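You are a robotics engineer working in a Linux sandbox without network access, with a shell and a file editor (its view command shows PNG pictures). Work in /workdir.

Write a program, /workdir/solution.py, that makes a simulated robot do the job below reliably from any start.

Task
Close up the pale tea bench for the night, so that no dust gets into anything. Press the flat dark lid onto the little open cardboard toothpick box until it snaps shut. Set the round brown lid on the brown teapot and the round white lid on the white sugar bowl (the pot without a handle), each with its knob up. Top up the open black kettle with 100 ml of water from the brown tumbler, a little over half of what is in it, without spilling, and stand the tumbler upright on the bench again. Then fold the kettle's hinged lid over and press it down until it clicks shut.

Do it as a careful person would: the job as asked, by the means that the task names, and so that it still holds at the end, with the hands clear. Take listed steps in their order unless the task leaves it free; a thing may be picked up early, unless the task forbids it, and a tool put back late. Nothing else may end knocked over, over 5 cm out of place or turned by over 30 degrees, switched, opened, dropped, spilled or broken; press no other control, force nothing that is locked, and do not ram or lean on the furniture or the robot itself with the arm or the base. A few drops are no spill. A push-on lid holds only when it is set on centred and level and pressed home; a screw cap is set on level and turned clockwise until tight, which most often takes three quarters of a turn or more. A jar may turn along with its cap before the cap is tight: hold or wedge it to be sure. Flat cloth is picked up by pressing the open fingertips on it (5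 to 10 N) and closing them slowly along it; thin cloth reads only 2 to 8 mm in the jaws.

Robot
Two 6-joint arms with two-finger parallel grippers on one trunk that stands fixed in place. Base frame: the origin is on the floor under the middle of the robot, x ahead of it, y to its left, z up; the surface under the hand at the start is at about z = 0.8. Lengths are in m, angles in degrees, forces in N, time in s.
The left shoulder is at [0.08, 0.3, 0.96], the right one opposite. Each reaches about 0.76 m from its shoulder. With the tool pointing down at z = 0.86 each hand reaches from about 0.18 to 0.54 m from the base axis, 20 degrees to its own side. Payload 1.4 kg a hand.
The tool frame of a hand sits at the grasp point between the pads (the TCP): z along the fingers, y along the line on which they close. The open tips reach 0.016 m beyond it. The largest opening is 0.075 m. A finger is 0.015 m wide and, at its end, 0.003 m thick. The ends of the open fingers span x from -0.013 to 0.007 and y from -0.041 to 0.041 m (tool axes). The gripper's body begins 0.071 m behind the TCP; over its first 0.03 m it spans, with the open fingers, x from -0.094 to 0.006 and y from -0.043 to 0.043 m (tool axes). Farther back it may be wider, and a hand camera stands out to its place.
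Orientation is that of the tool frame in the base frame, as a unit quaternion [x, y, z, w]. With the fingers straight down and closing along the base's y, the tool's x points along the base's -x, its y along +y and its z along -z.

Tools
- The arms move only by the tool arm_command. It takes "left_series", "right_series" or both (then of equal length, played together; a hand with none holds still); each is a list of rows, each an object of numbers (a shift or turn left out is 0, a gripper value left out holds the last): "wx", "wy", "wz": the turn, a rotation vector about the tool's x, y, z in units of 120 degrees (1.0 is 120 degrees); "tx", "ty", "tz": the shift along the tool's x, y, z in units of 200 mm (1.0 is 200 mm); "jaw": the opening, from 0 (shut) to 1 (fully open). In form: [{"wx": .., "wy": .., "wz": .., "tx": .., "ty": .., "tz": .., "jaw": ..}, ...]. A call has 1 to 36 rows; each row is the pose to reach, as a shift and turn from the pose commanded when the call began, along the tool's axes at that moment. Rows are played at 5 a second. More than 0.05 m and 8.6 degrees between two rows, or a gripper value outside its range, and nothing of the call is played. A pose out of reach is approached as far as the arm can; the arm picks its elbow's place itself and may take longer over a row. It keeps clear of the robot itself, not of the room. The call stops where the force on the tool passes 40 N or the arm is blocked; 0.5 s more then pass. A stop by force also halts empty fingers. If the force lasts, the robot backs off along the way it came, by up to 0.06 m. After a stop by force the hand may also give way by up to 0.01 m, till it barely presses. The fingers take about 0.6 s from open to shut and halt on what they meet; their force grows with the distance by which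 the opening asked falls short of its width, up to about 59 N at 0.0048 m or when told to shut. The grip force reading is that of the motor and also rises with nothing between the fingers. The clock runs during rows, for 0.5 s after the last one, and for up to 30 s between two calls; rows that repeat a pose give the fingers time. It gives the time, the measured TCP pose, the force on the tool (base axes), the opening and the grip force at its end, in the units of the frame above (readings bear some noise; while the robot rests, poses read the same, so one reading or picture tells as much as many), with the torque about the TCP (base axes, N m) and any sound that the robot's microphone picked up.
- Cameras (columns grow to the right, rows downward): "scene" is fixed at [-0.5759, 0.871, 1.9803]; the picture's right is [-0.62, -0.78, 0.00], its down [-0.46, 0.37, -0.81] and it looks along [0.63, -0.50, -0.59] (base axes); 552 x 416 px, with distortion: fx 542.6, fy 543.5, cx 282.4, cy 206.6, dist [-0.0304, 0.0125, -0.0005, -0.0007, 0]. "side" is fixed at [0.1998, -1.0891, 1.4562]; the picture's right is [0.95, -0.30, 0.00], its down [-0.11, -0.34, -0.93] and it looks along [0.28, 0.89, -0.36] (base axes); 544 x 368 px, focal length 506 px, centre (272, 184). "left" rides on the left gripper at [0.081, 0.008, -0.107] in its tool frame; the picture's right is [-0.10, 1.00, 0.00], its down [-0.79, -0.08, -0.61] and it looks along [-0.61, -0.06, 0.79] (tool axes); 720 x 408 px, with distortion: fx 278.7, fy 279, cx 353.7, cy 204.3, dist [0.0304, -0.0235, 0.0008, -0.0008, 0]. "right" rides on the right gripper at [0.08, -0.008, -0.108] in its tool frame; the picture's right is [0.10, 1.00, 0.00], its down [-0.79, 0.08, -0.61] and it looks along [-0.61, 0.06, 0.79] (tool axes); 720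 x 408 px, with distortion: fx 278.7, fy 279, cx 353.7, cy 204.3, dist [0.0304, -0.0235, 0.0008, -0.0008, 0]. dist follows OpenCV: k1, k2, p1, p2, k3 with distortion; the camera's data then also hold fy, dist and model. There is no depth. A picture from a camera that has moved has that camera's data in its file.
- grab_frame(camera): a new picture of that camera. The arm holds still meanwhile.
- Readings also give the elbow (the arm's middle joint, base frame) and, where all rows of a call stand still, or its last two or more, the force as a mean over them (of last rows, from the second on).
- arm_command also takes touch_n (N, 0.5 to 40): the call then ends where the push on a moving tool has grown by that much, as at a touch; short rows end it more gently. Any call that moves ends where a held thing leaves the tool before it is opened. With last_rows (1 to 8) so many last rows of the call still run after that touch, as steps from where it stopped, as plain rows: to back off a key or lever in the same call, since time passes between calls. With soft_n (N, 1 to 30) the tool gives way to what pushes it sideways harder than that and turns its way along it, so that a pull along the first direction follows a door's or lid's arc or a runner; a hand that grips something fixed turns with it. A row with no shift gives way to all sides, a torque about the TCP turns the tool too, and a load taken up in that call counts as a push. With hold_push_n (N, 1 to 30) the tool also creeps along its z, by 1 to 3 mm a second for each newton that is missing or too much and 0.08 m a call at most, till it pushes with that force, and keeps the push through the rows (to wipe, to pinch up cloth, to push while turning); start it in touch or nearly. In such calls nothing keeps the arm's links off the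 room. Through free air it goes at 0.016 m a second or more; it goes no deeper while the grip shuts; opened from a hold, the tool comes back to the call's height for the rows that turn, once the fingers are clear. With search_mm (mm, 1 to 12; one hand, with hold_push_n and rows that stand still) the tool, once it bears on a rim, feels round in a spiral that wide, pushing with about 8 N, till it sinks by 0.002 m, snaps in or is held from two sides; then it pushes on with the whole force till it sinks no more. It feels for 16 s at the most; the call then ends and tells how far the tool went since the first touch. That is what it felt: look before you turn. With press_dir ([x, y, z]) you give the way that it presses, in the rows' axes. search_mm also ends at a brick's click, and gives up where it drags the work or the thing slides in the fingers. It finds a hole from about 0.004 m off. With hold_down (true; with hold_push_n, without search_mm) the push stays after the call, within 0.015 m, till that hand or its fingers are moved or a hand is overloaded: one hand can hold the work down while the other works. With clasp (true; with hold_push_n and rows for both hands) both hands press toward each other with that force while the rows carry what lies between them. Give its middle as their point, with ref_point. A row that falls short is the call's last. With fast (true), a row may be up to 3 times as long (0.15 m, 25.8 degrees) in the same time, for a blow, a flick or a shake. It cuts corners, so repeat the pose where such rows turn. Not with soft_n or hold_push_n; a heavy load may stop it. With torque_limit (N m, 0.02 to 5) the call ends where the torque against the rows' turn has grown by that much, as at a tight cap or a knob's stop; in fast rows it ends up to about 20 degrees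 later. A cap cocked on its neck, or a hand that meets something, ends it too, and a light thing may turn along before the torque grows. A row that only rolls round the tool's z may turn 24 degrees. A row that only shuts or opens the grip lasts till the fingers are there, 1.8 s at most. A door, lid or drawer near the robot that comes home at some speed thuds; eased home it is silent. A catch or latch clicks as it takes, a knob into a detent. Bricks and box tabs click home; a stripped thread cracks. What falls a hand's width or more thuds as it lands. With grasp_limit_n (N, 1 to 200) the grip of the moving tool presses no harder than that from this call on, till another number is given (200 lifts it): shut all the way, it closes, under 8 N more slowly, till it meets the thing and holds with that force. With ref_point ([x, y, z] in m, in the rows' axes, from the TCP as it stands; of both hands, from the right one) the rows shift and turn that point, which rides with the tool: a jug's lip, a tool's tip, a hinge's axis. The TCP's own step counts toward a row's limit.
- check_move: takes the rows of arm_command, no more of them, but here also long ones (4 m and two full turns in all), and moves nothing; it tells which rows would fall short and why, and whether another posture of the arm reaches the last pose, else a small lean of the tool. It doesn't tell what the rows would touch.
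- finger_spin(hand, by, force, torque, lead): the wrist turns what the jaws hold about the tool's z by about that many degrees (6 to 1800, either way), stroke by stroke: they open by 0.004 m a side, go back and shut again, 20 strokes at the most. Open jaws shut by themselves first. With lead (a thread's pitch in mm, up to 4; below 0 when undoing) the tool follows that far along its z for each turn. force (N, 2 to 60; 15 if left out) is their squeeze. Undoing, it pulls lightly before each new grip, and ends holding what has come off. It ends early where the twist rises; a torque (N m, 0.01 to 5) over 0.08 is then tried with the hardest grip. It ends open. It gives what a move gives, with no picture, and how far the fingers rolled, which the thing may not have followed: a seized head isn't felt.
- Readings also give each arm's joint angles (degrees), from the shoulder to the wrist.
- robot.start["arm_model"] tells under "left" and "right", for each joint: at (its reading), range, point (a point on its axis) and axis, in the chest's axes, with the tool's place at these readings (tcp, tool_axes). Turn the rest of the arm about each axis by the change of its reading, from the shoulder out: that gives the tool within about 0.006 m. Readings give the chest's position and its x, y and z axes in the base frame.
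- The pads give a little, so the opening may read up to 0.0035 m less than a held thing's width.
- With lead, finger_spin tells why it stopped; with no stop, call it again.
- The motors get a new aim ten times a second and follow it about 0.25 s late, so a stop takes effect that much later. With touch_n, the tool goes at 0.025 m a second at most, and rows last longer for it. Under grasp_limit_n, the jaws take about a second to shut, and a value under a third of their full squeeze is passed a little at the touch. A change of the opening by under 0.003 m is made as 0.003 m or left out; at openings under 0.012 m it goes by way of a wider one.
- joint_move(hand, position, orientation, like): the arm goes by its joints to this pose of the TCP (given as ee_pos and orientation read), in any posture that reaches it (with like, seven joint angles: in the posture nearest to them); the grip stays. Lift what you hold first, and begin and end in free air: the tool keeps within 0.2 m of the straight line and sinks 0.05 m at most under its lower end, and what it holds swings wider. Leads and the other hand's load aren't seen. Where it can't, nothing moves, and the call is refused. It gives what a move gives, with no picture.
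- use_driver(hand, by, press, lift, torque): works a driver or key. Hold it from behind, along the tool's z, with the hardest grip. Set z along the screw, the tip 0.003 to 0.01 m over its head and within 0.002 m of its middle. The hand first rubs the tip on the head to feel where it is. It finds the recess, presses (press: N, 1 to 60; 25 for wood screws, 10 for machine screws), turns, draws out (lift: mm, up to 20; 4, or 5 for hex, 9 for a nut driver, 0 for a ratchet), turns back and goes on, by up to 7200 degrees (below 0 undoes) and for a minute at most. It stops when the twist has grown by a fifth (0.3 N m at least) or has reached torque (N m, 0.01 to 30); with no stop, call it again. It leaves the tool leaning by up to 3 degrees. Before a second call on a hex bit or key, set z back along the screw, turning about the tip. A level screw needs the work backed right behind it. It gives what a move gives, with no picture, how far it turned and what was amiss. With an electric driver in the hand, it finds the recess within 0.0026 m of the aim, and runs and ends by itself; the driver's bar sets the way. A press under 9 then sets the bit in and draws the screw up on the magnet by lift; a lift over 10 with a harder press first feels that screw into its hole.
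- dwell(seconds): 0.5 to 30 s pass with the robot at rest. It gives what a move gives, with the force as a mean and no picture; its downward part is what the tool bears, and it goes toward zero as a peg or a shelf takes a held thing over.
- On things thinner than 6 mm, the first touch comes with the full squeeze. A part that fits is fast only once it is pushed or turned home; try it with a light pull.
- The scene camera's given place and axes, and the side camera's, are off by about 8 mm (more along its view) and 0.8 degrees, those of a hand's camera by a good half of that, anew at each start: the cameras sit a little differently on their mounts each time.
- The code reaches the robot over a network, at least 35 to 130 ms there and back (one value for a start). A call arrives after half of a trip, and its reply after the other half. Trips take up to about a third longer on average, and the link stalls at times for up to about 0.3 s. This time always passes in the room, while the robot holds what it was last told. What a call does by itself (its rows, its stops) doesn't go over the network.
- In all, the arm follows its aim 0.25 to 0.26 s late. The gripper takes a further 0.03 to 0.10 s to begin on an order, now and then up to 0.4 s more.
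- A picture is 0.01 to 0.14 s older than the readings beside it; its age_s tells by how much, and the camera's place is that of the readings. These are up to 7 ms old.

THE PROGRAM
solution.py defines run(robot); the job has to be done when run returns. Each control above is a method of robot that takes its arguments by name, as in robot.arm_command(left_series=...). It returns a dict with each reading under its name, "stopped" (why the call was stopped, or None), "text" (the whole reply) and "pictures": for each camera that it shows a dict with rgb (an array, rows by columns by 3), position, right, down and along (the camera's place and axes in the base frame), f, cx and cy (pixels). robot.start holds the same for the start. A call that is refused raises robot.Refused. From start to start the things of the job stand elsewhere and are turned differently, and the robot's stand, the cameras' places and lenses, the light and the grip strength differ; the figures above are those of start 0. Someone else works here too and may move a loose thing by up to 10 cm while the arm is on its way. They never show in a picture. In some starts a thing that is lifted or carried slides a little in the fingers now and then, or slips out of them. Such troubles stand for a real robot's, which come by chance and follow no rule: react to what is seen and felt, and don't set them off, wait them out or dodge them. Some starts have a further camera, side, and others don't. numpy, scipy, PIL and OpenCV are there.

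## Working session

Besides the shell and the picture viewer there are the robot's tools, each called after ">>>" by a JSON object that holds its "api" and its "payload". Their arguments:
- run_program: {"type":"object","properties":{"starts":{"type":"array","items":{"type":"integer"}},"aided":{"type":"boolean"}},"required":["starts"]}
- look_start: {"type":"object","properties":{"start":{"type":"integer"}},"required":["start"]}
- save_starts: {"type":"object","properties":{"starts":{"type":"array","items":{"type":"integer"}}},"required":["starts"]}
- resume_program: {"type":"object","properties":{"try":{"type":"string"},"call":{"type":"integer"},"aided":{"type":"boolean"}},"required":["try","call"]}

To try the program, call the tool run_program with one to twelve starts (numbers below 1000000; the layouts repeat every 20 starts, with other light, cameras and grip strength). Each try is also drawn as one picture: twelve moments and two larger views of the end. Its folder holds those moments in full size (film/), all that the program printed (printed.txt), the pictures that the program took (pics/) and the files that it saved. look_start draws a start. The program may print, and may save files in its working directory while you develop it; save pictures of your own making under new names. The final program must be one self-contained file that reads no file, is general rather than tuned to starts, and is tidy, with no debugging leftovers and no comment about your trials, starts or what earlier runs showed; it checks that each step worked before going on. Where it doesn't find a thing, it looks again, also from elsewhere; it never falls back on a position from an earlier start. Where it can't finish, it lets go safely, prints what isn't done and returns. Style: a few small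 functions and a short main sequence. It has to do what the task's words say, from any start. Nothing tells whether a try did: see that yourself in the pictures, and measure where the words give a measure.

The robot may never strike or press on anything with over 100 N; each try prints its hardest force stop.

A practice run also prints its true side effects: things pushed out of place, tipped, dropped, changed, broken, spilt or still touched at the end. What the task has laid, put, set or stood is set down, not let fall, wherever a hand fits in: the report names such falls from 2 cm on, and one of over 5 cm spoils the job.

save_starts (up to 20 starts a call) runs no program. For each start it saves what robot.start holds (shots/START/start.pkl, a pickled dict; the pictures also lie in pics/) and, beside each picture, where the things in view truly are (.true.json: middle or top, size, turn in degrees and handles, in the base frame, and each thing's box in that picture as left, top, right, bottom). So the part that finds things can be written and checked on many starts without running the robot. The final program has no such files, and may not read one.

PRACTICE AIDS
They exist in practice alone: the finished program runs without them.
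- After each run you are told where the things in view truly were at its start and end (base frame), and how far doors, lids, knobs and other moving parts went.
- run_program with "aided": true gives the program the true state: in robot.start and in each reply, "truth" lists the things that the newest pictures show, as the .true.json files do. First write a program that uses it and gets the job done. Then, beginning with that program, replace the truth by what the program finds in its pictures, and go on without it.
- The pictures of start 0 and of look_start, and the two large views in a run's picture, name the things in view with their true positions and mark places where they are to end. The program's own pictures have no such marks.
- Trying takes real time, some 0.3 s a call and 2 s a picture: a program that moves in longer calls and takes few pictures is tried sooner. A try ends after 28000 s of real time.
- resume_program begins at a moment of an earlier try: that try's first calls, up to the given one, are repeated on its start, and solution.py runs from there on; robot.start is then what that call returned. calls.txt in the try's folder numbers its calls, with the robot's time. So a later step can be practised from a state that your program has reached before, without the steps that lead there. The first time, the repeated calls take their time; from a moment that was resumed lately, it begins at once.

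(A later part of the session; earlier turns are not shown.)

```bash
cd /workdir; cat src/c_scene.py src/d_arm.py
```

```text
# ---------------------------------------------------------------- what is known of the bench

class Thing:
    def __init__(self, scene, name, slot, shapes=SHAPES):
        self.scene, self.name, self.slot = scene, name, slot
        self.cue, self.rough, self.period, parts = shapes[name]
        self.detail = Thing(scene, name, slot, DETAILS) if shapes is SHAPES and name in DETAILS else None
        self.reshape(parts)
        self.stands = self.sure = False
        self.loose = True
        self.wanted = 0.86 if self.rough < 1 else 0.7  # the share of its outline that must show to find it,
        self.kept = 0.55 if name == "sugar lid" else 0.62  # and to keep it in sight
        self.faintest = 0.46 if self.period == 180 else 0  # the box and its lid are darker than any shade

    @property
    def pose(self):
        x, y, yaw = self.scene.state[self.slot]
        return frame((x, y, BENCH), spin(Z * yaw))

    def put(self, pose):
        """Notes that the thing has been left at about this place."""
        self.scene.state[self.slot[:2]] = pose[:2, 3]
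        self.scene.cov[self.slot[:2], self.slot[:2]] += 0.004 ** 2

    def reshape(self, parts):
        self.parts = parts
        self.walls = [np.unique(ConvexHull(part, qhull_options="QJ").equations.round(5), axis=0) for part in parts + CLUTTER.get(self.name, [])]

    def distance(self, points):
        points = place(inv(self.pose), points)
        return np.min([(points @ walls[:, :3].T + walls[:, 3]).max(1) for walls in self.walls], 0)

    def solids(self):
        pose = self.pose
        return [place(pose, part) for part in self.parts]

    def fit(self, view, guess, prior, **options):
        return Fit(view, self.parts, self.cue, self.rough, guess, prior, **options)

    def placings(self, view, parts, spots, yaws, width, count):
        """The most promising (x, y, yaw) among these spots and turns."""
        spots = spots[view.read(view.free, view.project(spots + Z * parts[0][:, 2].mean())) > 0]
        cells = np.unique(np.round((spots - spots[:1]) / 0.08), axis=0, return_inverse=True)[1].ravel()
        ranked = []
        for cell in set(cells):
            group = spots[cells == cell]
            middle, tries = group.mean(0), []
            pixels = max(2, width * view.f / view.local(middle)[2])
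            for yaw in yaws:
                points, normals = view.outline([place(frame(middle, spin(Z * yaw)), part) for part in parts], count)
                if len(points):
                    scores = view.contrast(view.project(points + (group - middle)[:, None]), normals, self.cue, pixels)
                    tries.append((scores.max(), *group[scores.argmax(), :2], yaw))
            ranked += sorted(tries)[-1:]
        return [np.array(entry[1:]) for entry in sorted(ranked, reverse=True)[:5] if entry[0] > 0.1 * count]

    def guesses(self, view):
        """Likely (x, y, yaw) on the bench: first by the body, then by handle and spout."""
        pitch = np.ptp(self.parts[0][:, 1]) / 7
        spots = grid(np.arange(0.2, 0.8, pitch), np.arange(-0.5, 0.5, pitch), [BENCH])
        if self.period < 360:
            return self.placings(view, self.parts, spots, np.radians(np.arange(0, self.period or 1, 15)), pitch * 0.8, 24)
        rough = self.placings(view, self.parts[:2], spots, [0], pitch * 0.8, 24)
        steps = np.linspace(-pitch, pitch, 11)
        yaws = np.radians(np.arange(0, 360, 7.5))
        return [guess for x, y, _ in rough[:2]
                for guess in self.placings(view, self.parts, grid(x + steps, y + steps, [BENCH]), yaws, 0.004, 60)[:1]]


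class Scene:
    """A Kalman filter over the errors of both arms' readings and the places of the things."""

    def __init__(self):
        self.state = np.zeros(30 + 3 * len(SHAPES))
        self.cov = np.diag(np.r_[np.tile(np.r_[np.radians([1, 1.5, 1.5, 3, 3, 3]) ** 2, [0.003 ** 2] * 3, np.diag(PLAY)], 2),
                                 np.ones(3 * len(SHAPES))])
        self.things = {name: Thing(self, name, np.arange(3) + 30 + 3 * i) for i, name in enumerate(SHAPES)}
        self.arms, self.heard, self.lid_angle, self.full = [], "", OPEN, None

    def swing_lid(self, angle):
        kettle, self.lid_angle = self.things["kettle"], angle
        kettle.reshape(kettle.parts[:-1] + [place(hinge(angle), FLAP)])
        kettle.detail.reshape([place(hinge(angle), KNOB)])

    def standing(self, but=()):
        return [thing for thing in self.things.values() if thing.stands and thing not in but]

    def fade(self, slot, kept, variance):
        """Forgets part of what is known of these states."""
        self.cov[slot] *= kept
        self.cov[:, slot] *= kept
        self.cov[slot, slot] += (1 - kept ** 2) * variance

    def link(self, arm, thing, position):
        """How the pose of a thing, as the arm's camera sees it, depends on the state."""
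        lever = np.eye(6)
        lever[:3, 3:] = np.cross(np.eye(3), position - arm.pose[:3, 3]).T
        matrix = np.zeros((6, len(self.state)))
        matrix[:, thing.slot] = np.eye(6)[:, [0, 1, 5]]
        matrix[:, arm.slot] = -lever @ arm.drift(arm.q)
        return matrix

    def learn(self, link, fit):
        prior = link @ self.cov @ link.T + SEAT
        gain = self.cov @ link.T @ inv(prior)
        self.state += gain @ fit.step
        self.cov -= gain @ (prior - fit.cov) @ gain.T

    def aim(self, view, arm, pose, *things):
        """Blinds the view from this pose of the hand to all but these things."""
        view.pose, names = pose @ arm.mount, [thing.name for thing in things]
        hidden = [part for other in self.standing() if other.sure and other.name not in names for part in other.solids()]
        hidden += [place(other.pose, part) for other in self.arms if other is not arm
                   for part in fingers(other.width) + palm(other.width)]
        view.free = view.clear * (1 - view.paint(hidden, 3))

    def track(self, view, arm, thing):
        """Looks for a thing where it should be; doubts that place if it shows clearly and is empty."""
        self.aim(view, arm, arm.pose, thing)
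        link = self.link(arm, thing, thing.pose[:3, 3])
        prior = link @ self.cov @ link.T + SEAT
        steps = np.linspace(-1, 1, 17) * max(0.012, 2.5 * np.sqrt(prior[0, 0] + prior[1, 1]))
        here = self.state[thing.slot]
        guesses = thing.placings(view, thing.parts, grid(here[0] + steps, here[1] + steps, [BENCH]), here[2:], 0.003, 40)
        fit = max((thing.fit(view, thing.pose, prior, start=np.r_[guess[:2] - here[:2], 0, 0, 0, 0]) for guess in [here] + guesses[:1]),
                  key=lambda fit: fit.quality - 0.04 * fit.strain)
        if fit.good(thing.kept, 0.4):
            self.learn(link, fit)
            thing.sure = True
            return True
        thing.sure &= not (fit.shown > 0.7 and (fit.quality < thing.kept - 0.14 or fit.strain > 4))
        return False

    def taken(self, spot, thing):
        """Tells whether the kettle or the clutter around it leaves no room for the thing at this spot."""
        kettle = self.things["kettle"]
        return kettle.stands and thing is not kettle and kettle.distance([(*spot[:2], BENCH + 0.005)])[0] < 0

    def search(self, view, arm, thing):
        """Looks for a thing all over the bench. The box and its lid look alike: a place goes to the one that fits it better."""
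        twins = [other for other in self.things.values() if other is not thing and other.loose and other.period == thing.period == 180]
        self.aim(view, arm, arm.pose, thing, *twins)
        loose = np.array([0.03, 0.03, 0.3 if thing.period else 1e-3]) ** 2
        tries = []
        for guess in filter(lambda guess: not self.taken(guess, thing), thing.guesses(view)):
            pose = frame((*guess[:2], BENCH), spin(Z * guess[2]))
            link = self.link(arm, thing, pose[:3, 3])
            prior = link[:, arm.slot] @ self.cov[np.ix_(arm.slot, arm.slot)] @ link[:, arm.slot].T + SEAT
            prior[[0, 1, 5], [0, 1, 5]] += loose
            fits = (shape.fit(view, pose, prior, reaches=(10, 8, 6, 5, 4, 3, 3, 3)) for shape in [thing] + twins)
            fit = next(fits)
            plain = fit.good(thing.wanted, 0.55 if thing.period == 360 else 0.7) and fit.contrast > thing.faintest
            if plain and all(fit.quality > rival.quality + 0.04 for rival in fits):
                tries.append((fit.quality, guess, link, fit))
        if tries:
            _, self.state[thing.slot], link, fit = max(tries, key=lambda entry: entry[0])
            self.fade(thing.slot, 0, loose)
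            self.learn(link, fit)
            thing.sure = thing.stands = True
            for twin in twins:
                if norm(gap(twin.pose, thing.pose)[:3]) < 0.03:
                    twin.sure = twin.stands = False
        return bool(tries)

    def look(self, arm, target=None):
        """Takes a picture, and learns from all that it shows. Tells whether the target was seen."""
        view, seen = arm.picture(), False
        for thing in self.standing([target]):
            self.track(view, arm, thing)
        if target:
            self.cov[target.slot, target.slot] += np.array([0.002, 0.002, 0.03 * bool(target.period)]) ** 2
            seen = any([self.track(view, arm, shape) for shape in (target, target.detail) if shape])
            target.sure |= seen
        for thing in self.things.values():
            if thing.stands and self.taken(thing.pose[:3, 3], thing):
                thing.sure = thing.stands = False
            if thing.loose and (not thing.sure or thing is target and not seen):
                seen |= self.search(view, arm, thing) and thing is target
        return seen


# ---------------------------------------------------------------- the arms

DETOURS = [(0.04, 0), (0.08, 0.03), (0.04, 0.08), (0.12, 0), (0.12, 0.08), (0.08, 0.15), (0.16, 0.15), (0.1, 0.25)]  # up, back


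class Arm:
    """One arm. Its poses are true ones: the readings, put right by what the scene has learnt."""

    def __init__(self, robot, scene, side):
        self.robot, self.scene, self.side = robot, scene, side
        self.slot = np.arange(15) + 15 * len(scene.arms)
        scene.arms.append(self)
        model, chest = robot.start["arm_model"][side], robot.start["chest position"]
        self.zero, self.limits = np.radians(model["at"])[JOINTS], np.radians(model["range"])[JOINTS]
        self.pivots, self.axes = np.array(model["point"])[JOINTS] + chest, np.array(model["axis"])[JOINTS]
        self.axes /= norm(self.axes, axis=1)[:, None]
        self.tool = frame(np.add(model["tcp"], chest), Rotation.from_matrix(np.array(model["tool_axes"]).T).as_matrix())
        self.zero_slopes = self.chain(self.zero)[1] * np.c_[[1, 1, 1, 0, 0, 0]]
        self.q, self.thing, self.held, self.bench_colour = self.zero, None, None, None
        self.shut, self.lash, self.sense = False, 0.0, np.zeros(6)
        self.read(robot.start)
        self.command = self.reading
        self.clarity, self.mount = camera_mount(View(robot.start["pictures"][side]), self.reading, self.width)

    def chain(self, q):
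        """The tool's pose as read at these joint angles, its Jacobian and the joints' places."""
        link, pivots, axes = np.eye(4), [], []
        for pivot, axis, angle in zip(self.pivots, self.axes, q - self.zero):
            pivots.append(link[:3, :3] @ pivot + link[:3, 3])
            axes.append(link[:3, :3] @ axis)
            swing = spin(axis * angle)
            link = link @ frame(pivot - swing @ pivot, swing)
        pose = link @ self.tool
        return pose, np.c_[np.cross(axes, pose[:3, 3] - pivots), axes].T, np.array(pivots)

    def drift(self, q):
        """How the tool's error follows from joint offsets, a fixed shift and the play at this posture."""
        return np.c_[self.chain(q)[1] - self.zero_slopes, np.eye(6)[:, :3], np.eye(6)]

    def true(self, q):
        return nudge(self.chain(q + self.lash * np.eye(6)[0])[0], self.drift(q) @ self.scene.state[self.slot])

    @property
    def pose(self):
        return self.true(self.q)

    @property
    def slack(self):
        """How far the command lies above the tool."""
        return self.command[2, 3] - self.reading[2, 3]

    @property
    def load(self):
        return [place(self.held, part) for part in self.thing.parts] if self.thing else []

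    def solve(self, goal, q=None, model=None):
        """Joint angles that bring the tool to the goal, or None."""
        q, weights = self.q if q is None else q, np.array([1, 1, 1, 0.3, 0.3, 0.3])
        for _ in range(30):
            miss = gap((model or self.true)(q), goal) * weights
            if norm(miss) < 3e-5:
                return q
            slopes = self.chain(q)[1] * weights[:, None]
            step = np.linalg.solve(slopes.T @ slopes + 1e-4 * np.eye(6), slopes.T @ miss)
            q = np.clip(q + step / max(1, np.abs(step).max() / 0.5), *(self.limits + [0.03, -0.03]).T)
        return None

    def posture(self, goal):
        return self.solve(goal, self.solve(self.around(self.heading(goal[:3, 3]), 0.35, BENCH + 0.1, 20), self.zero))

    def heading(self, point):
        return np.degrees(np.arctan2(*(point[:2] - self.pivots[0, :2])[::-1]))

    def read(self, reply):
        value = lambda name: np.array(reply[f"{self.side}_{name}"], float)
        self.reading = frame(value("ee_pos"), Rotation.from_quat(value("orientation")).as_matrix())
        self.width, self.force = float(value("grip_width")), value("ft_force")
        q = np.radians(value("joint angles"))[JOINTS]
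        finer = self.solve(self.reading, q, lambda q: self.chain(q)[0])
        kept = np.exp(-norm(q - self.q) / 0.8)
        self.scene.state[self.slot[9:]] *= kept
        self.scene.fade(self.slot[9:], kept, np.diag(PLAY))
        q = q if finer is None else finer
        self.q, self.lash = q, np.clip(self.lash + self.q[0] - q[0], -LASH, LASH)
        return reply

    def send(self, moves, jaw=None, **options):
        """Sends rows, given as poses relative to the last command."""
        rows = []
        for move in moves:
            step = gap(np.eye(4), move) / np.repeat([0.2, np.radians(120)], 3)
            rows.append(dict(zip(("tx", "ty", "tz", "wx", "wy", "wz"), map(float, step))))
            if jaw is not None:
                rows[-1]["jaw"] = float(np.clip(jaw / JAW, 0, 1))
        try:
            reply = self.read(self.robot.arm_command(**{self.side + "_series": rows}, **options))
        except self.robot.Refused as refusal:
            raise Trouble(f"a move was refused: {refusal}")
        self.command = self.command @ moves[-1]
        self.scene.heard += "".join(line for line in reply["text"].splitlines() if line.startswith("heard"))
        if reply["stopped"]:
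            self.command, self.sense = self.reading, np.zeros(6)
            raise Trouble(f"the {self.side} arm was stopped: {reply['stopped']}")

    def play(self, path):
        """Goes through joint postures, counted from where the tool is read to be. A joint that turns
        back is driven on by as much as its friction holds it."""
        for first in range(0, len(path), 36):
            postures, before, moves = np.array([self.q, *path[first:first + 36]]), self.sense, []
            for q, step in zip(postures[1:], np.diff(postures, axis=0)):
                self.sense = np.clip(self.sense + step / (0.3 * FRICTION), -1, 1)
                moves.append(inv(self.reading) @ self.chain(q + FRICTION * (self.sense - before))[0])
            self.send(moves)

    def bear(self, force):
        """Tenses the joints so that the tool, if it can't move, exerts this much more force."""
        step = GIVE * (force @ self.chain(self.q)[1][:3])
        self.play([self.q + step * share for share in (0.3, 0.7, 1)])

    def relax(self):
        """Takes the command back to where the tool is, so that it presses on nothing."""
        step, self.sense = gap(np.eye(4), inv(self.command) @ self.reading), np.zeros(6)
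        self.send([nudge(np.eye(4), step * share) for share in (0.25, 0.5, 0.75, 1)])

    def timed(self, postures, pace):
        """Rows along a chain of postures that start and end gently; pace 1 is 0.15 m a second at most."""
        fine = np.vstack([np.linspace(a, b, 8, endpoint=False) for a, b in zip(postures, postures[1:])] + [postures[-1]])
        poses = [self.chain(q)[0] for q in fine]
        steps = [gap(a, b) for a, b in zip(poses, poses[1:])]
        way = np.cumsum([0] + [max(norm(s[:3]) / 0.03, norm(s[3:]) / 0.11, 1e-6) for s in steps])
        share = np.linspace(0, 1, int(1.5 * way[-1] / pace) + 2)[1:]
        return np.array([np.interp(share ** 2 * (3 - 2 * share) * way[-1], way, joint) for joint in fine.T]).T

    def follow(self, poses, pace=1.0, rest=0):
        postures = [self.q]
        for pose in poses:
            postures.append(self.solve(pose, postures[-1]))
            if postures[-1] is None:
                raise Trouble(f"a pose is out of the {self.side} arm's reach")
        self.play([*self.timed(postures, pace), *postures[-1:] * rest])

    def line(self, goal, pace=1.0, rest=0):
        start = self.pose
        step = gap(start, goal)
        shares = np.linspace(0, 1, int(norm(step * [1, 1, 1, 0.2, 0.2, 0.2]) / 0.015) + 2)[1:]
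        self.follow([nudge(start, step * share) for share in shares], pace, rest)

    def settle(self, goal, mm, height_mm=None, degrees=0.8, tries=10):
        """Works the soft joints onto the goal; tells whether they got there."""
        for left in range(tries, -1, -1):
            miss = gap(self.pose, goal)
            if norm(miss[:2]) < mm / 1000 and abs(miss[2]) < (height_mm or mm) / 1000 and norm(miss[3:]) < np.radians(degrees):
                return True
            if left:
                self.line(goal, rest=2)
        return False

    def set_jaws(self, width, **options):
        self.shut = width == 0
        self.send([np.eye(4)] * 4, width, **options)

    def balls(self, q, width):
        """Centres and radii of balls that fill the arm and its load, and which of them may come down to the bench."""
        pose, pivots = self.true(q), self.chain(q)[2]
        hand = np.vstack([hand_balls(width)] + [np.c_[part, np.zeros(len(part))][::len(part) // 60 + 1] for part in self.load])
        links = np.vstack([np.linspace(pivots[2], pivots[3], 5), (pivots[1] + pivots[2]) / 2])
        radii = np.r_[hand[:, 3], [0.045] * len(links)]
        return np.r_[place(pose, hand[:, :3]), links], radii, radii < 0.02

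    def clearance(self, postures, but=(), width=None, landing=False):
        """The least room that the arm and its load leave to the bench, the things and the other arm."""
        centres, radii, low = map(np.concatenate, zip(*[self.balls(q, width or self.width) for q in postures]))
        other = next(arm for arm in self.scene.arms if arm is not self)
        other_centres, other_radii, _ = other.balls(other.q, other.width)
        rooms = [thing.distance(centres) for thing in self.scene.standing(but)]
        rooms.append((norm(centres[:, None] - other_centres, axis=2) - other_radii).min(1))
        rooms.append(centres[:, 2] - BENCH + landing * low)
        return (np.min(rooms, 0) - radii).min()

    def go(self, goal, pace=1.0):
        """Goes to the goal by the shortest way that keeps clear of all that is known."""
        end = self.posture(goal)
        if end is None:
            raise Trouble(f"a pose is out of the {self.side} arm's reach")
        ways = [[self.q, end]]
        for swing, (up, back) in product((0, 0.35), DETOURS):
            stops = []
            for q in (self.q, (self.q + end) / 2, end):
                pose = self.true(q)
                heading = turn(Z, self.heading(pose[:3, 3]))
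                stops.append(self.solve(nudge(pose, place(heading, [(-back, 0, up), (0, -swing, 0)]).ravel()), q))
            ways += [[self.q, *via, end] for via in (stops[1:2], stops[::2]) if all(q is not None for q in via)]
        wanted = min(0.035, self.clearance([self.q, end]) - 0.002)
        rooms = []
        for way in ways:
            rooms.append(self.clearance(self.timed(way, 1.0)))
            if rooms[-1] >= wanted:
                break
        if max(rooms) < min(wanted, 0.008):
            raise Trouble(f"the {self.side} arm finds no clear way")
        self.play(self.timed(ways[int(np.argmax(rooms))], pace))

    def snapshot(self, steady=True):
        """A view from the hand's camera. A steady one is taken again if the arm was still creeping."""
        for _ in range(3):
            before, picture = self.reading, self.robot.grab_frame(camera=self.side)["pictures"][self.side]
            if steady:
                self.read(self.robot.dwell(seconds=0.5))
            if norm(gap(before, self.reading)[:3]) < 0.0007:
                break
        return View(picture)

    def calibrate(self):
        """Finds where the camera sits, against ever new backgrounds until the fingertips show clearly."""
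        self.line(shift(-0.02, 0, 0.04) @ self.pose)
        for heading in (0, 15, -15, 30, -30):
            self.line(self.around(heading, 0.2, BENCH + 0.22, 15))
            fresh = camera_mount(self.snapshot(), self.reading, self.width)
            self.clarity, self.mount = max(fresh, (self.clarity, self.mount), key=lambda entry: entry[0])
            if self.clarity > 0.74:
                break
        self.line(self.home)

    def picture(self, steady=True):
        """A view that is blind to the hand and its load."""
        view = self.snapshot(steady)
        view.pose = self.mount
        view.free = view.clear = view.free * (1 - view.paint(fingers(self.width) + palm(self.width), 4))
        view.unladen = view.free
        view.free = view.clear = view.free * (1 - view.paint(self.load, 5))
        view.pose = self.pose @ self.mount
        if self.bench_colour is None:
            self.bench_colour = view.bench_colour()
        view.set_cues(self.bench_colour)
        return view

    def around(self, heading, radius, height, lean):
        """A pose at this heading and distance from the arm's foot."""
        return shift(*self.pivots[0, :2], height) @ turn(Z, heading) @ shift(radius) @ pointing(0, lean)

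    @property
    def home(self):
        return self.around(0, 0.2, BENCH + 0.22, 15)

    def park(self):
        if norm(gap(self.pose, self.home)[:3]) > 0.03:
            self.go(self.home)
```

```bash
cd /workdir; cat src/e_pour.py src/tap.py src/t41.py src/t42.py src/dv.py
```

```text
# ---------------------------------------------------------------- pouring

DOSE = 100
LIP = np.array([0, -0.033, 0.13])
TUMBLER_GRIP = shift(z=0.094) @ pointing(0, 70) @ shift(z=-0.007)


def bore(z):
    return 26 + 5.3 * z / 130


def content(level, angle=0.0):
    """The ml in the tumbler, tipped by angle, when the water crosses its axis at level (mm)."""
    z = np.arange(6.05, 130, 0.1)
    cut = np.clip((level - z) / (bore(z) * np.tan(np.radians(angle)) + 0.05), -1, 1)
    return (bore(z) ** 2 * (np.arccos(-cut) + cut * np.sqrt(1 - cut ** 2))).sum() / 1e4


def angle_keeping(ml):
    """The tilt at which the tumbler holds this much, level with its lip."""
    angles = np.arange(89.0, 20, -1)
    return np.interp(ml, [content(130 - bore(130) * np.tan(np.radians(angle)), angle) for angle in angles], angles)


def pouring(kettle, heading, angle, inset=0.0):
    """The tumbler's pose with its lip over the kettle, and to one side of the lower finger."""
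    lip = kettle.pose @ shift(-0.003, -0.018, np.interp(angle, [48, 78], [0.286, 0.248])) @ turn(Z, heading)
    return lip @ shift(y=np.interp(angle, [42, 48], [0.03, 0]) - inset) @ turn(X, angle) @ frame(-LIP) @ turn(Z, -17)


def mouth_views(arm, tumbler):
    """Poses from which the hand's camera looks down into the tumbler, the steepest first."""
    mouth = place(tumbler.pose, Z * 0.13)
    facing, views = turn(Z, arm.heading(mouth)), []
    for yaw, lean, roll in grid([-30, -15, 0, 15, 30], np.arange(0, 61, 10), [0, -60, 60, -80, 80, -100, 100]):
        turned = facing @ pointing(yaw, lean) @ turn(Z, roll)
        for eye in grid([0, -0.015, -0.03, -0.045], [0, -0.015, 0.015, -0.03, 0.03], [0.11, 0.14]):
            x, y, depth = -place(facing, eye) @ (turned @ arm.mount)[:3, :3]
            if abs(x) < 0.85 * depth and -0.42 * depth < y < (0.1 if abs(x) > 0.7 * depth else -0.3) * depth:
                pose = shift(*mouth + place(facing, eye) - place(turned, arm.mount[:3, 3])) @ turned
                views.append((max(0.2, norm(eye[:2]) / eye[2]) + eye[2] + 0.2 * max(0, -y / depth - 0.2), pose))
    return (pose for _, pose in sorted(views, key=lambda view: view[0]) if strain(arm, [pose]) < 3.5)


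def water_level(view, pose):
    """The height in mm of the water's edge, from its size beside that of the tumbler's mouth; or None."""
    mouth = [lathe((33.3, 130))]
    points, normals = view.outline([place(pose, mouth[0])])
    steps = grid(*[np.linspace(-0.012, 0.012, 25)] * 2, [-0.006, 0, 0.006])
    best = steps[view.contrast(view.project(points + steps[:, None]), normals, "red", 2).argmax()]
    rim = Fit(view, mouth, "red", 0.3, shift(*best) @ pose, spread(5, 0.01), swell=0.01)
    view.free = view.free * view.paint([place(rim.pose, lathe((30.5, 130)))], 0)
    levels = np.arange(10.0, 120)
    rings = [view.outline([place(rim.pose, lathe((bore(level), level)))]) for level in levels]
    level = levels[np.argmax([view.contrast(view.project(points), normals, "water", 2) for points, normals in rings])]
    for _ in range(4):
        edge = Fit(view, [lathe((bore(level), level))], "water", 0.5, rim.pose, np.diag([1e-6, 1e-6, 1e-4, 1e-9, 1e-9, 1e-9]),
                   reaches=(4, 3), swell=0.01)
        level += edge.step[2] * 800
    return level if rim.good(0.7, 0.4) and edge.good(0.6, 0.4) else None


def measure_water(arm, tumbler):
    """The ml in the standing tumbler, by the middle one of three views."""
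    def level_from(pose):
        arm.go(pose)
        return water_level(arm.picture(), tumbler.pose)

    arm.set_jaws(JAW)
    levels = list(islice(filter(None, map(level_from, islice(mouth_views(arm, tumbler), 0, 15, 3))), 3))
    if not levels:
        tumbler.sure = False
        raise Trouble("can't see the water in the tumbler")
    return content(np.median(levels))


def plan_pour(scene, tumbler, kettle):
    plans = []
    for arm in scene.arms:
        grips = [turn(Z, arm.heading(tumbler.pose[:3, 3]) + aside) for aside in (0, -15, 15, -30, 30)]
        tools = [frame(tumbler.pose[:3, 3]) @ facing @ TUMBLER_GRIP for facing in grips]
        cost, tool = cheapest((strain(arm, [tool, tool @ shift(z=-0.09), rise(tool, 0.22)], [tumbler]), tool) for tool in tools)
        for heading in range(35, 71, 5):
            poses = [pouring(kettle, heading, angle, inset) @ TUMBLER_GRIP for angle, inset in ((42, 0), (55, 0), (70, 0.01), (80, 0.019))]
            plans.append((cost + strain(arm, poses, [tumbler]) + abs(heading - 50) / 20, (arm, tool, heading)))
    return best_plan(plans)


def check_rim(arm):
    """Sees from its rim how far the held tumbler has slid down in the fingers; with too little hold left, nothing is poured."""
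    check_grip(arm)
    view, slides = arm.picture(steady=False), np.arange(-0.006, 0.036, 0.001)
    view.pose, view.free = arm.mount, view.unladen
    rims = view.project(place(arm.held, lathe((33.3, 130))[15:25] - Z * slides[:, None, None]))
    scores = sum(view.contrast(rims, np.array([0, 1]), "pink", width) for width in (2, 5))
    if scores.max() > max(4, scores[np.abs(slides) < 0.0025].max() + 3):
        arm.held = arm.held @ shift(z=-slides[scores.argmax()])
    if inv(arm.held)[2, 3] > TUMBLER_GRIP[2, 3] + 0.012:
        raise Trouble("the tumbler has slid in the fingers")


def pour(arm, kettle, heading, angle):
    """Tips the held tumbler over the kettle up to the angle, and brings it back upright. A thin flow creeps back along
    the wall before it drips: so the pour begins briskly, and the lip goes farther in as the flow dies down."""
    tipped = lambda angle, inset=0.0: pouring(kettle, heading, angle, inset) @ inv(arm.held)
    high = rise(arm.pose, 0.19)
    arm.line(high, 0.6)
    check_rim(arm)
    arm.line(tipped(42), 0.5)
    try:
        arm.settle(tipped(42), 4, degrees=1, tries=3)
        arm.line(tipped(48), 0.3)
        for short in (6, 3.5, 2, 1, 0.4, 0, 0, 0):
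            if short > 1:
                check_rim(arm)
            arm.line(tipped(angle - short, 0.019 - 0.002 * short), 1 if short > 5 else 0.3)
    finally:
        if arm.width > 0.006:
            arm.follow([tipped(55, 0.012), tipped(48), tipped(42)], 0.5)
            arm.line(high, 0.5)


def top_up(scene, tumbler, kettle):
    """Pours until the level has fallen by the dose. Some water lags behind the tilt; each pour tells how much."""
    lag, aim = 10, None
    for _ in range(4):
        left = measure_water(plan_pour(scene, tumbler, kettle)[0], tumbler)
        scene.full = scene.full or left
        if scene.full - left > DOSE - 9:
            return print(f"Poured {scene.full - left:.0f} ml into the kettle.")
        if "click" in scene.heard:
            raise Trouble("the kettle's lid has fallen to")
        lag = lag if aim is None else (lag + left - aim) / 2
        aim = scene.full - DOSE - lag
        arm, tool, heading = plan_pour(scene, tumbler, kettle)
        scene.state[tumbler.slot[2]] = np.arctan2(tool[1, 2], tool[0, 2])
        grasp(arm, tumbler, TUMBLER_GRIP, 0.065, 50, (0.09, 0.055))
        lift(arm, tumbler, 3.7 + left / 100)
        scene.look(arm, kettle)
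        if not kettle.sure:
            raise Trouble("the kettle isn't where it was")
        pour(arm, kettle, heading, angle_keeping(aim))
        put_back(arm)
    raise Trouble("too little water comes out")


# ---------------------------------------------------------------- the kettle's lid

def plan_fold(scene, kettle):
    plans = []
    for arm in scene.arms:
        for yaw, lean in grid([60, 75, 90, 105], [70, 80, 88, 95]):
            grip = shift(-0.0746, 0, 0.022) @ pointing(yaw, lean) @ shift(-0.001, 0, -0.007)
            tools = [kettle.pose @ hinge(angle) @ grip for angle in np.linspace(scene.lid_angle, 0, 4)]
            cost = strain(arm, tools + [tools[0] @ shift(z=-0.07)], [kettle], 0.045)
            plans.append((cost + abs(yaw - 90) / 30 + (lean / 60) ** 2, (arm, grip)))
    return best_plan(plans)


def shut_kettle(scene, kettle):
    """Folds the lid over by its knob and presses it down. If the knob isn't there, the lid may have fallen to."""
    arm, grip = plan_fold(scene, kettle)
    start = kettle.pose @ hinge(scene.lid_angle) @ grip @ shift(z=-0.07)
    arm.set_jaws(0.048)
    arm.go(start)
    arm.settle(start, 3, tries=3)
    scene.track(arm.picture(), arm, kettle.detail)
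    try:
        close_on(arm, kettle, hinge(scene.lid_angle) @ grip, 0.021, 20)
    except Trouble:
        scene.swing_lid(OPEN - scene.lid_angle)
        raise
    arm.follow([kettle.pose @ hinge(angle) @ grip for angle in np.linspace(scene.lid_angle, 0, 12)], 0.35)
    scene.swing_lid(0)
    clicked = press(arm, "click", 24)
    let_go(arm, 0.07)
    if not clicked:
        raise Trouble("the kettle's lid isn't shut")


# ---------------------------------------------------------------- the job

STEPS = [("shut the toothpick box", shut_box, "box lid", "box"),
         ("set the lid on the teapot", set_lid, "teapot lid", "teapot"),
         ("set the lid on the sugar bowl", set_lid, "sugar lid", "sugar bowl"),
         ("top up the kettle", top_up, "tumbler", "kettle"),
         ("shut the kettle", shut_kettle, "kettle")]


def withdraw(arm):
    """Empties the hand and takes it out of the way; what has fallen out of it is to be looked for again."""
    if arm.thing:
        arm.set_jaws(0)
        if arm.width < 0.006:
            arm.thing.sure, arm.thing.loose, arm.thing = False, True, None
            arm.set_jaws(0.04)
        else:
            with suppress(Trouble):
                arm.line(rise(arm.pose, 0.03), 0.5)
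            put_back(arm)
    elif arm.shut:
        let_go(arm)
    arm.park()


def clear_hands(scene):
    for arm in scene.arms:
        withdraw(arm)


def persist(scene, step, *names):
    """Tries a step until it has worked; tells whether it has."""
    things = [scene.things[name] for name in names]
    for _ in range(4):
        try:
            clear_hands(scene)
            survey(scene, things)
            step(scene, *things)
            return True
        except Trouble as trouble:
            print("Trouble:", trouble)
            for thing in things:
                thing.sure = thing.sure and not thing.stands
    return False


def run(robot):
    scene = Scene()
    for arm in [Arm(robot, scene, side) for side in ("left", "right")]:
        with suppress(Trouble):
            arm.calibrate()
    with suppress(Trouble):
        survey(scene, scene.things.values(), least=3)
    undone = [title for title, *step in STEPS if not persist(scene, *step)]
    persist(scene, clear_hands)
    print("Not done: " + "; ".join(undone) if undone else "The tea bench is closed up.")


# ---- DEV
import pickle, time, functools
LOG=[]; TRUTH={}; NOTE=[]
np.set_printoptions(precision=1,suppress=True,linewidth=160)
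class Tap:
    def __init__(s,robot):
        s.r=robot; s.start=robot.start; s.Refused=robot.Refused; s.n=0; s.t=0; LOG.append(('start',{},robot.start))
    def __getattr__(s,name):
        f=getattr(s.r,name)
        def call(**kw):
            r=f(**kw); s.n+=1; s.t=r.get('time_s',s.t); q=dict(r)
            for t in r.get('truth',[]) or []: TRUTH[t['name']]=t
            if q.get('pictures'): q['pictures']={c:{**p,'rgb':cv2.imencode('.png',p['rgb'])[1]} for c,p in q['pictures'].items()}
            LOG.append((name,kw,q)); return r
        return call
def mm(a,b): return gap(a,b)*np.r_[[1000]*3,[57.3]*3]
def note(*a): NOTE.append('%d t%.0f p%d '%(ROBOT.n,ROBOT.t,sum(e[0]=='grab_frame' for e in LOG))+' '.join(str(x) for x in a))
def spy(name,show):
    f=globals()[name]
    def g(*a,**k):
        h=getattr(a[0],'held',None)
        try: r=f(*a,**k)
        except Trouble as e: note(name,'TROUBLE',e); raise
        note(name,*show(a,r,h)); return r
    globals()[name]=g
spy('confirm',lambda a,r,h:(a[1].name,r,a[1].pose[:2,3]*1000))
spy('close_on',lambda a,r,h:(a[0].side,a[1].name,'w%.1f'%(a[0].width*1000),'lean%.0f'%(180-tilt(a[0].pose)),mm(a[1].pose@a[2],a[0].pose)))
spy('check_hold',lambda a,r,h:(r,mm(h,a[0].held),))
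spy('check_rim',lambda a,r,h:(mm(h,a[0].held)[:3],))
spy('inspect',lambda a,r,h:())
spy('lower',lambda a,r,h:('%.1f'%(r*1000),mm(a[1],a[0].pose@a[0].held),a[0].force))
spy('hook_on',lambda a,r,h:('%.1f'%(r*1000),a[0].force))
spy('press',lambda a,r,h:(r,a[0].scene.heard))
spy('let_go',lambda a,r,h:())
spy('survey',lambda a,r,h:())
spy('measure_water',lambda a,r,h:('%.1f'%r,))
spy('pour',lambda a,r,h:(a[2],'%.1f'%a[3]))
_pic=Arm.picture
def _picture(arm,**k):
    v=_pic(arm,**k); sc=arm.scene
    LOG.append(('mark',{},dict(side=arm.side,state=sc.state.copy(),cov=sc.cov.astype('f4'),q=[a.q for a in sc.arms],w=[a.width for a in sc.arms],lash=[a.lash for a in sc.arms],mount=arm.mount,thing=arm.thing and arm.thing.name,held=arm.held,lid=sc.lid_angle,
        flags={n:(t.stands,t.sure,t.loose,len(t.parts)) for n,t in sc.things.items()})))
    return v
Arm.picture=_picture
_run=run
def run(robot):
    global ROBOT
    ROBOT=Tap(robot)
    try: _run(ROBOT)
    finally: pickle.dump(LOG,open('log.pkl','wb')); open('notes.txt','w').write('\n'.join(NOTE)+'\n')
"new check_hold / check_rim on logged pictures"
from t38 import *
import lib
for arg in sys.argv[1:]:
    run=arg.split(':')[0]
    for s in arg.split(':')[1:] or runstarts(run):
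      o=[]
      for n,sc,a,T,res in cases(run,s):
        h=a.held; a.width=max(a.width,.007)
        if a.thing.name=='tumbler':
            try: check_rim(a); r=''
            except Trouble: r='!'
            o.append('p%d:%.0f%s'%(n,norm(gap(h,a.held)[:3])*1000,r))
        else:
            t0=time.time(); r=check_hold(a); print(s,'p%d'%n,a.thing.name,res,'->',r,gap(h,a.held)*MD,'%.1fs'%(time.time()-t0))
      print(s,'tumbler',*o)
from t38 import *
ims=[]
for arg in sys.argv[1:]:
  run,s,p=arg.split(':')
  for n,sc,a,T,res in cases(run,s):
    if n==int(p):
        v=a.picture(); t=a.thing; backdrop(v,a,a.pose)
        for deg,pitch in((.7,0),(8,.2)):
            prior=np.diag(np.r_[0.004, 0.001, 0.004, np.radians([1.5, deg, 1.5])] ** 2)
            f=Fit(v,a.load,t.cue,t.rough,np.eye(4),prior,np.r_[0,0,0,0,pitch,0],(10,8,6,4,3,3)); print(f.quality,f.step*MD)
            uv=v.project(v.outline([place(f.pose,p) for p in a.load],50)[0]); c=uv.mean(0); k=4
            im=np.clip(v.rgb,0,255).astype(np.uint8); M=np.array([[k,0,360-k*c[0]],[0,k,204-k*c[1]]]); im=cv2.warpAffine(im,M,(720,408),flags=cv2.INTER_CUBIC)
            fr=v.read(v.free,uv)>.99; dots(im,uv[fr]@M[:,:2].T+M[:,2],(255,0,0)); dots(im,uv[~fr]@M[:,:2].T+M[:,2],(0,0,255)); ims.append(im)
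sheet(ims,2)
import sys,glob,pickle,time; sys.path.insert(0,'/workdir/dev')
from lib import *
from vw import sheet,plot
np.set_printoptions(precision=1,suppress=True,linewidth=200)
NAMES={'kettle':'kettle base','teapot':'brown teapot','tumbler':'smoked tumbler','teapot lid':'teapot lid','sugar lid':'sugar bowl lid','sugar bowl':'sugar bowl','box lid':'toothpick box lid','box':'empty toothpick box'}
MD=np.r_[[1000]*3,[57.3]*3]
def folder(run,s=None): return sorted(glob.glob(f'/workdir/runs/{int(run):03d}_start{"*" if s is None else s}'))
def load(run,s=None): return pickle.load(open(folder(run,s)[0]+'/log.pkl','rb'))
def runstarts(run): return sorted(int(d.split('start')[1]) for d in folder(run))
def decode(r): return {**r,'pictures':{c:{**p,'rgb':cv2.imdecode(p['rgb'],1)} for c,p in r['pictures'].items()}}
class Fake:
    def __init__(s,st): s.start=st
    def dwell(s,seconds): return None
    def grab_frame(s,camera): return decode(s.frame)
_read=Arm.read
Arm.read=lambda a,r: r and _read(a,r)
def replay(L):
    "yields (scene, arm, truth) at each picture; arm.picture() gives it"
    r=Fake(L[0][2]); sc=Scene(); arms={s:Arm(r,sc,s) for s in('left','right')}; T={t['name']:t for t in r.start.get('truth',[])}
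    for name,kw,q in L[1:]:
        if name=='mark': continue
        for t in q.get('truth',[]) or []: T[t['name']]=t
        if name=='grab_frame':
            if kw['camera'] in arms: r.frame=q; yield sc,arms[kw['camera']],T
        elif 'left_ee_pos' in q:
            for a in arms.values(): a.read(q)
def dots(im,uv,col):
    for u,v in uv:
        if abs(u)<900 and abs(v)<900: cv2.circle(im,(int(u*16),int(v*16)),12,col,-1,cv2.LINE_AA,4)
def show(v,sc=None,parts=(),gamma=.7):
    im=(255*(np.clip(v.rgb,0,255)/255.)**gamma).astype(np.uint8)
    for P in ([t.solids() for t in sc.standing()] if sc else [])+list(parts): dots(im,v.project(v.outline(P,70)[0]),(0,255,0))
    return im
def terr(t,T):
    u=T.get(NAMES[t.name])
    if not u: return np.full(3,np.nan)
    c=np.array(u['centre'][:2]); 
    if t.name=='teapot': c=c+.003*np.array([np.cos(np.radians(u['yaw'])),np.sin(np.radians(u['yaw']))])
    dy=(np.degrees(t.scene.state[t.slot][2])-u['yaw']+t.period/2)%t.period-t.period/2 if t.period else 0
    return np.r_[(t.pose[:2,3]-c)*1000,dy]
def pics(run,s=None): return [decode(q)['pictures'][kw['camera']]['rgb'] for n,kw,q in load(run,s) if n=='grab_frame']
def gam(i,g=.6): return (255*(i/255.)**g).astype(np.uint8)
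def moves(L):
    "yields (index, arm, kw, reply) after each arm_command, with arm.command tracked"
    r=Fake(L[0][2]); sc=Scene(); arms={s:Arm(r,sc,s) for s in('left','right')}; n=0
    for name,kw,q in L[1:]:
        if name=='mark': continue
        n+=1
        if 'left_ee_pos' in q:
            for a in arms.values(): a.read(q)
        for s,a in arms.items():
            if name=='arm_command' and s+'_series' in kw:
                w=kw[s+'_series'][-1]; a.command=a.reading if q['stopped'] else a.command@nudge(np.eye(4),np.array([w[k] for k in('tx','ty','tz','wx','wy','wz')])*np.repeat([.2,np.radians(120)],3)); yield n,a,kw,q
```

```bash
cd /workdir; cat src/t38.py src/t56.py src/mkx.py; for s in 31 36; do echo == $s; grep -v "survey$\|let_go\|check_rim \[0. 0. 0.\]" runs/043_start$s/notes.txt | head -40; done
```

```text
"figures of check_hold pictures"
from mv import *
import re,lib
def cases(run,s):
    want={int(m[1]):m[2] for l in open(folder(run,s)[0]+'/notes.txt') for m in [re.match(r'\d+ t\d+ p(\d+) check_hold (\w+)',l)] if m}
    for n,sc,a,T in marks(run,s):
        if a.bench_colour is None: a.picture()
        if n in want and a.thing: yield n,sc,a,T,want[n]
if __name__=='__main__':
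  for arg in sys.argv[1:]:
    run=arg.split(':')[0]
    for s in arg.split(':')[1:] or runstarts(run):
      for n,sc,a,T,res in cases(run,s):
        t=a.thing; v=a.picture(); bare=backdrop(v,a,a.pose)
        f=Fit(v,a.load,t.cue,t.rough,np.eye(4),spread(.7,.7),reaches=(4,3,3)); v.free=v.unladen
        g=Fit(v,a.load,t.cue,t.rough,np.eye(4),spread(.7,.7),reaches=(4,3,3))
        if t.name!='tumbler': print(s,'p%d'%n,t.name,res,'bare%.2f q%.2f st%.1f | unmasked q%.2f st%.1f'%(bare,f.quality,f.strain,g.quality,g.strain),g.step*MD)
"standing vs hanging box in resumed runs: t56.py origRun:start:resumedRun"
from mv import *
import mv
def joined(orig,s,run):
    L=load(orig,s); M=load(run,s); return [L[0]]+[e for e in L[1:12] if e[0]!='mark']+M[1:],L
ims=[]
for spec in sys.argv[1:]:
    orig,s,run=spec.split(':'); L=load(orig,s); M=load(run,s); _l=mv.load
    mv.load=lambda *a:[L[0]]+M[1:]
    for n,sc,a,T in marks(run,s):
        a.bench_colour=np.array([1.1,1,.7]); box=sc.things['box']; v=a.picture(); box.sure=True
        if n==1: under=inv(a.pose)@box.pose
        sc.aim(v,a,a.pose,box)
        o=[]
        for g in (box.pose,a.pose@under):
            f=box.fit(v,g,spread(2.5,3)); o.append('q%.2f sh%.2f st%.1f'%(f.quality,f.shown,f.strain))
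        im=show(v,None,[box.solids()],.5); dots(im,v.project(v.outline([place(a.pose@under,box.parts[0])],50)[0]),(255,0,0)); ims.append(cv2.resize(im[20:290,220:490],None,fx=1.4,fy=1.4))
        print(spec,n,o,sc.track(v,a,box))
    mv.load=_l
sheet(ims,4)
"mkx.py run start pic xfile [python assignments]: solution that restores the mark of that picture, then runs xfile's _run(scene)"
from dv import *
import base64,zlib,subprocess
run,s,p,x=sys.argv[1:5]; L=load(run,s); st={k:v for k,v in L[0][2].items() if k not in('pictures','truth')}
marks=[];n=0;mounts={}
for name,kw,q in L[1:]:
    n+=name=='grab_frame'
    if name=='mark':
        mounts[q['side']]=q['mount']
        if n==int(p): mark=q
from mv import marks as _marks
colours={}
for k,sc,a,T in _marks(run,s):
    if a.bench_colour is None: a.picture(); colours[a.side]=a.bench_colour
    if len(colours)==2: break
def plain(o):
    if isinstance(o,np.ndarray): return o.tolist()
    if isinstance(o,np.generic): return o.item()
    if isinstance(o,dict): return {k:plain(v) for k,v in o.items()}
    if isinstance(o,(list,tuple)): return [plain(v) for v in o]
    return o
open('_restore.py','w').write(f'''
SAVED={plain((st,mark,mounts,colours))!r}
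def restore(robot):
    global camera_mount
    st,q,mounts,colours=SAVED; now=robot.start; robot.start={{**st,'pictures':{{'left':0,'right':0}}}}; V=View
    camera_mount=lambda *a:(1,np.eye(4)); globals()['View']=lambda p:None
    sc=Scene(); arms={{x:Arm(robot,sc,x) for x in('left','right')}}; globals()['View']=V
    for a,qq,l in zip(sc.arms,q['q'],q['lash']): a.q=np.array(qq); a.lash=l; a.bench_colour=np.array(colours[a.side]); a.mount=np.array(mounts[a.side]); a.read(robot.dwell(seconds=.5) if 'left_ee_pos' not in now else now); a.command=a.reading
    sc.state=np.array(q['state']); sc.cov=np.array(q['cov'])
    a=arms[q['side']]; a.thing=q['thing'] and sc.things[q['thing']]; a.held=q['held'] and np.array(q['held']); a.shut=bool(a.thing)
    if q['lid']!=sc.lid_angle: sc.swing_lid(q['lid'])
    for k,(s_,su,lo,n) in q['flags'].items():
        t=sc.things[k]; t.stands,t.sure,t.loose=s_,su,lo
        if n>len(t.parts):
            l,h={{'box':('box lid',.013),'teapot':('teapot lid',.087),'sugar bowl':('sugar lid',.058)}}[k]; cover(t,sc.things[l],h)
    return sc,a
def _run(robot): experiment(robot,*restore(robot))
'''+open(x).read()+'\n'+'\n'.join(sys.argv[5:])+'\n')
subprocess.run(['./mk.sh','tap.py','_restore.py'])
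== 31
38 t62 p10 confirm box lid True [379.9 129.3]
41 t64 p11 confirm box lid True [380.  129.2]
43 t68 p11 close_on left box lid w61.8 lean15 [-0.3  0.  -0.6 -0.1  0.1 -0.2]
51 t78 p13 confirm box True [393.7   6.8]
53 t79 p14 check_hold True [-1.1  0.1 -2.6  0.  12.3  0. ]
61 t92 p14 hook_on 12.1 [ 1.9 -1.8  2.9]
68 t99 p16 confirm box False [400.4  10.5]
82 t124 p20 confirm box True [346.1  30.1]
84 t125 p21 check_hold True [-0.1 -0.1 -0.   0.1  0.1 -0.1]
92 t139 p21 hook_on 12.6 [ 0.6 -2.5  4. ]
100 t145 p24 confirm box True [353.1  31.8]
102 t147 p25 check_hold True [ 0.  -0.1 -0.   0.1  0.1 -0. ]
110 t160 p25 hook_on 12.3 [ 1.1 -1.7  3.8]
116 t166 p27 confirm box True [359.5  35.1]
118 t167 p28 check_hold True [ 0.  -0.1 -0.   0.1  0.1  0. ]
126 t181 p28 hook_on 6.1 [ 3.8 -1.8  2.5]
132 t187 p30 confirm box False [368.7  38.5]
198 t298 p50 survey TROUBLE can't find the box
203 t308 p51 check_hold True [ 0.  -0.  -0.  -0.   0.1  0.1]
211 t315 p51 lower 5.4 [ 0.8 -0.2  5.4 -0.  -0.3 -0.2] [-0.1 -1.6  8.4]
283 t438 p72 survey TROUBLE can't find the box
351 t550 p93 survey TROUBLE can't find the box
413 t654 p111 survey TROUBLE can't find the box
418 t667 p112 confirm teapot lid True [ 470.5 -278.2]
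423 t672 p113 confirm teapot lid True [ 470.8 -278.6]
426 t678 p113 close_on right teapot lid w14.7 lean41 [ 2.8 -0.1  0.6 -0.  -0.6 -0.4]
434 t688 p115 confirm teapot True [ 600.  -321.5]
436 t690 p116 check_hold True [ 0.4  0.9  0.1 -0.3 -0.   0.2]
445 t698 p116 lower -0.2 [ 2.7 -0.6 -0.2 -0.3 -0.8  0.2] [ 3.3 -0.3  3.3]
455 t722 p118 confirm sugar lid True [ 415.8 -103.7]
459 t726 p119 confirm sugar lid True [ 415.9 -104. ]
461 t729 p119 close_on right sugar lid w18.9 lean30 [ 2.5  1.9  0.4  0.2 -0.4 -0.1]
469 t739 p121 confirm sugar bowl True [ 540.3 -138.1]
471 t741 p122 check_hold True [ 0.2  0.8  0.4 -0.7  0.2  0.4]
481 t751 p122 lower -0.3 [ 2.   1.1 -0.3  0.5 -0.6  0.1] [4.6 2.8 5.2]
499 t801 p126 measure_water 180.3
503 t811 p127 confirm tumbler True [529.4 229.6]
506 t814 p128 confirm tumbler True [529.2 228.9]
511 t821 p128 close_on left tumbler w65.3 lean70 [ 0.9 -0.8  0.4 -0.6 -0.3  0. ]
534 t861 p133 pour 50 74.2
== 36
41 t64 p11 confirm box lid True [382.5 227.7]
44 t67 p12 confirm box lid True [382.1 227.6]
50 t75 p12 close_on left box lid w61.8 lean28 [-0.5 -0.4  0.9  0.1  0.1 -0.1]
57 t83 p14 confirm box True [442.8 210.7]
59 t84 p15 check_hold False [0. 0. 0. 0. 0. 0.]
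64 t90 p17 check_hold True [-0.8 -0.2 -0.7  0.2 -0.  -0.1]
64 t90 p17 inspect
69 t96 p19 confirm box True [443. 211.]
71 t97 p20 check_hold False [0. 0. 0. 0. 0. 0.]
79 t111 p20 hook_on 4.0 [-3.7 -0.8  1.3]
87 t118 p23 confirm box False [449.1 217.5]
149 t229 p41 survey TROUBLE can't find the box
154 t237 p42 check_hold False [0. 0. 0. 0. 0. 0.]
163 t245 p42 lower -1.2 [ 0.9 -0.4 -1.2 -0.  -0.2 -0.1] [-7.2  1.1 12.4]
231 t365 p61 survey TROUBLE can't find the box
297 t476 p81 survey TROUBLE can't find the box
361 t584 p100 survey TROUBLE can't find the box
366 t602 p101 confirm teapot lid True [ 339.8 -212.1]
369 t605 p102 confirm teapot lid True [ 339.9 -211.1]
373 t612 p102 close_on right teapot lid w14.4 lean30 [ 0.8 -1.1  1.8  0.1 -0.5  0.1]
383 t628 p104 confirm teapot True [ 543.3 -265.4]
385 t630 p105 check_hold True [ 0.6 -0.3  0.4  0.1 -0.1 -0. ]
395 t639 p105 lower -1.7 [ 3.5  0.4 -1.6  0.1 -1.3 -0.1] [4.2 1.1 6.8]
405 t663 p107 confirm sugar lid True [411.4 -34. ]
408 t666 p108 confirm sugar lid True [410.9 -34.1]
411 t671 p108 close_on right sugar lid w18.6 lean30 [-0.3 -0.3 -0.8  0.   0.1 -0.1]
419 t682 p110 confirm sugar bowl True [ 558.2 -102.2]
421 t684 p111 check_hold True [-0.   0.7  0.5 -0.4  0.1  0.2]
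430 t693 p111 lower -1.2 [ 2.2  1.4 -1.1  0.5 -1.   0. ] [6.5 2.2 6.3]
446 t722 p115 measure_water 176.7
451 t733 p116 confirm tumbler True [530.9 327.8]
454 t736 p117 confirm tumbler True [530.8 327.7]
457 t741 p117 close_on left tumbler w65.7 lean70 [ 1.5  0.1  0.9  0.2 -0.2  0. ]
479 t775 p122 pour 50 74.7
482 t779 p123 check_hold True [-0.   0.1 -0.  -0.  -0.   0. ]
493 t789 p123 lower -0.4 [ 4.4  1.1 -0.3  0.2 -1.1 -0.1] [-1.   0.   2.9]
509 t815 p127 measure_water 74.2
517 t840 p128 close_on left kettle w23.1 lean89 [ 0.6 -0.4 -0.1  0.3  0.1 -0.2]
520 t854 p128 press True heard: thudheard: click
```

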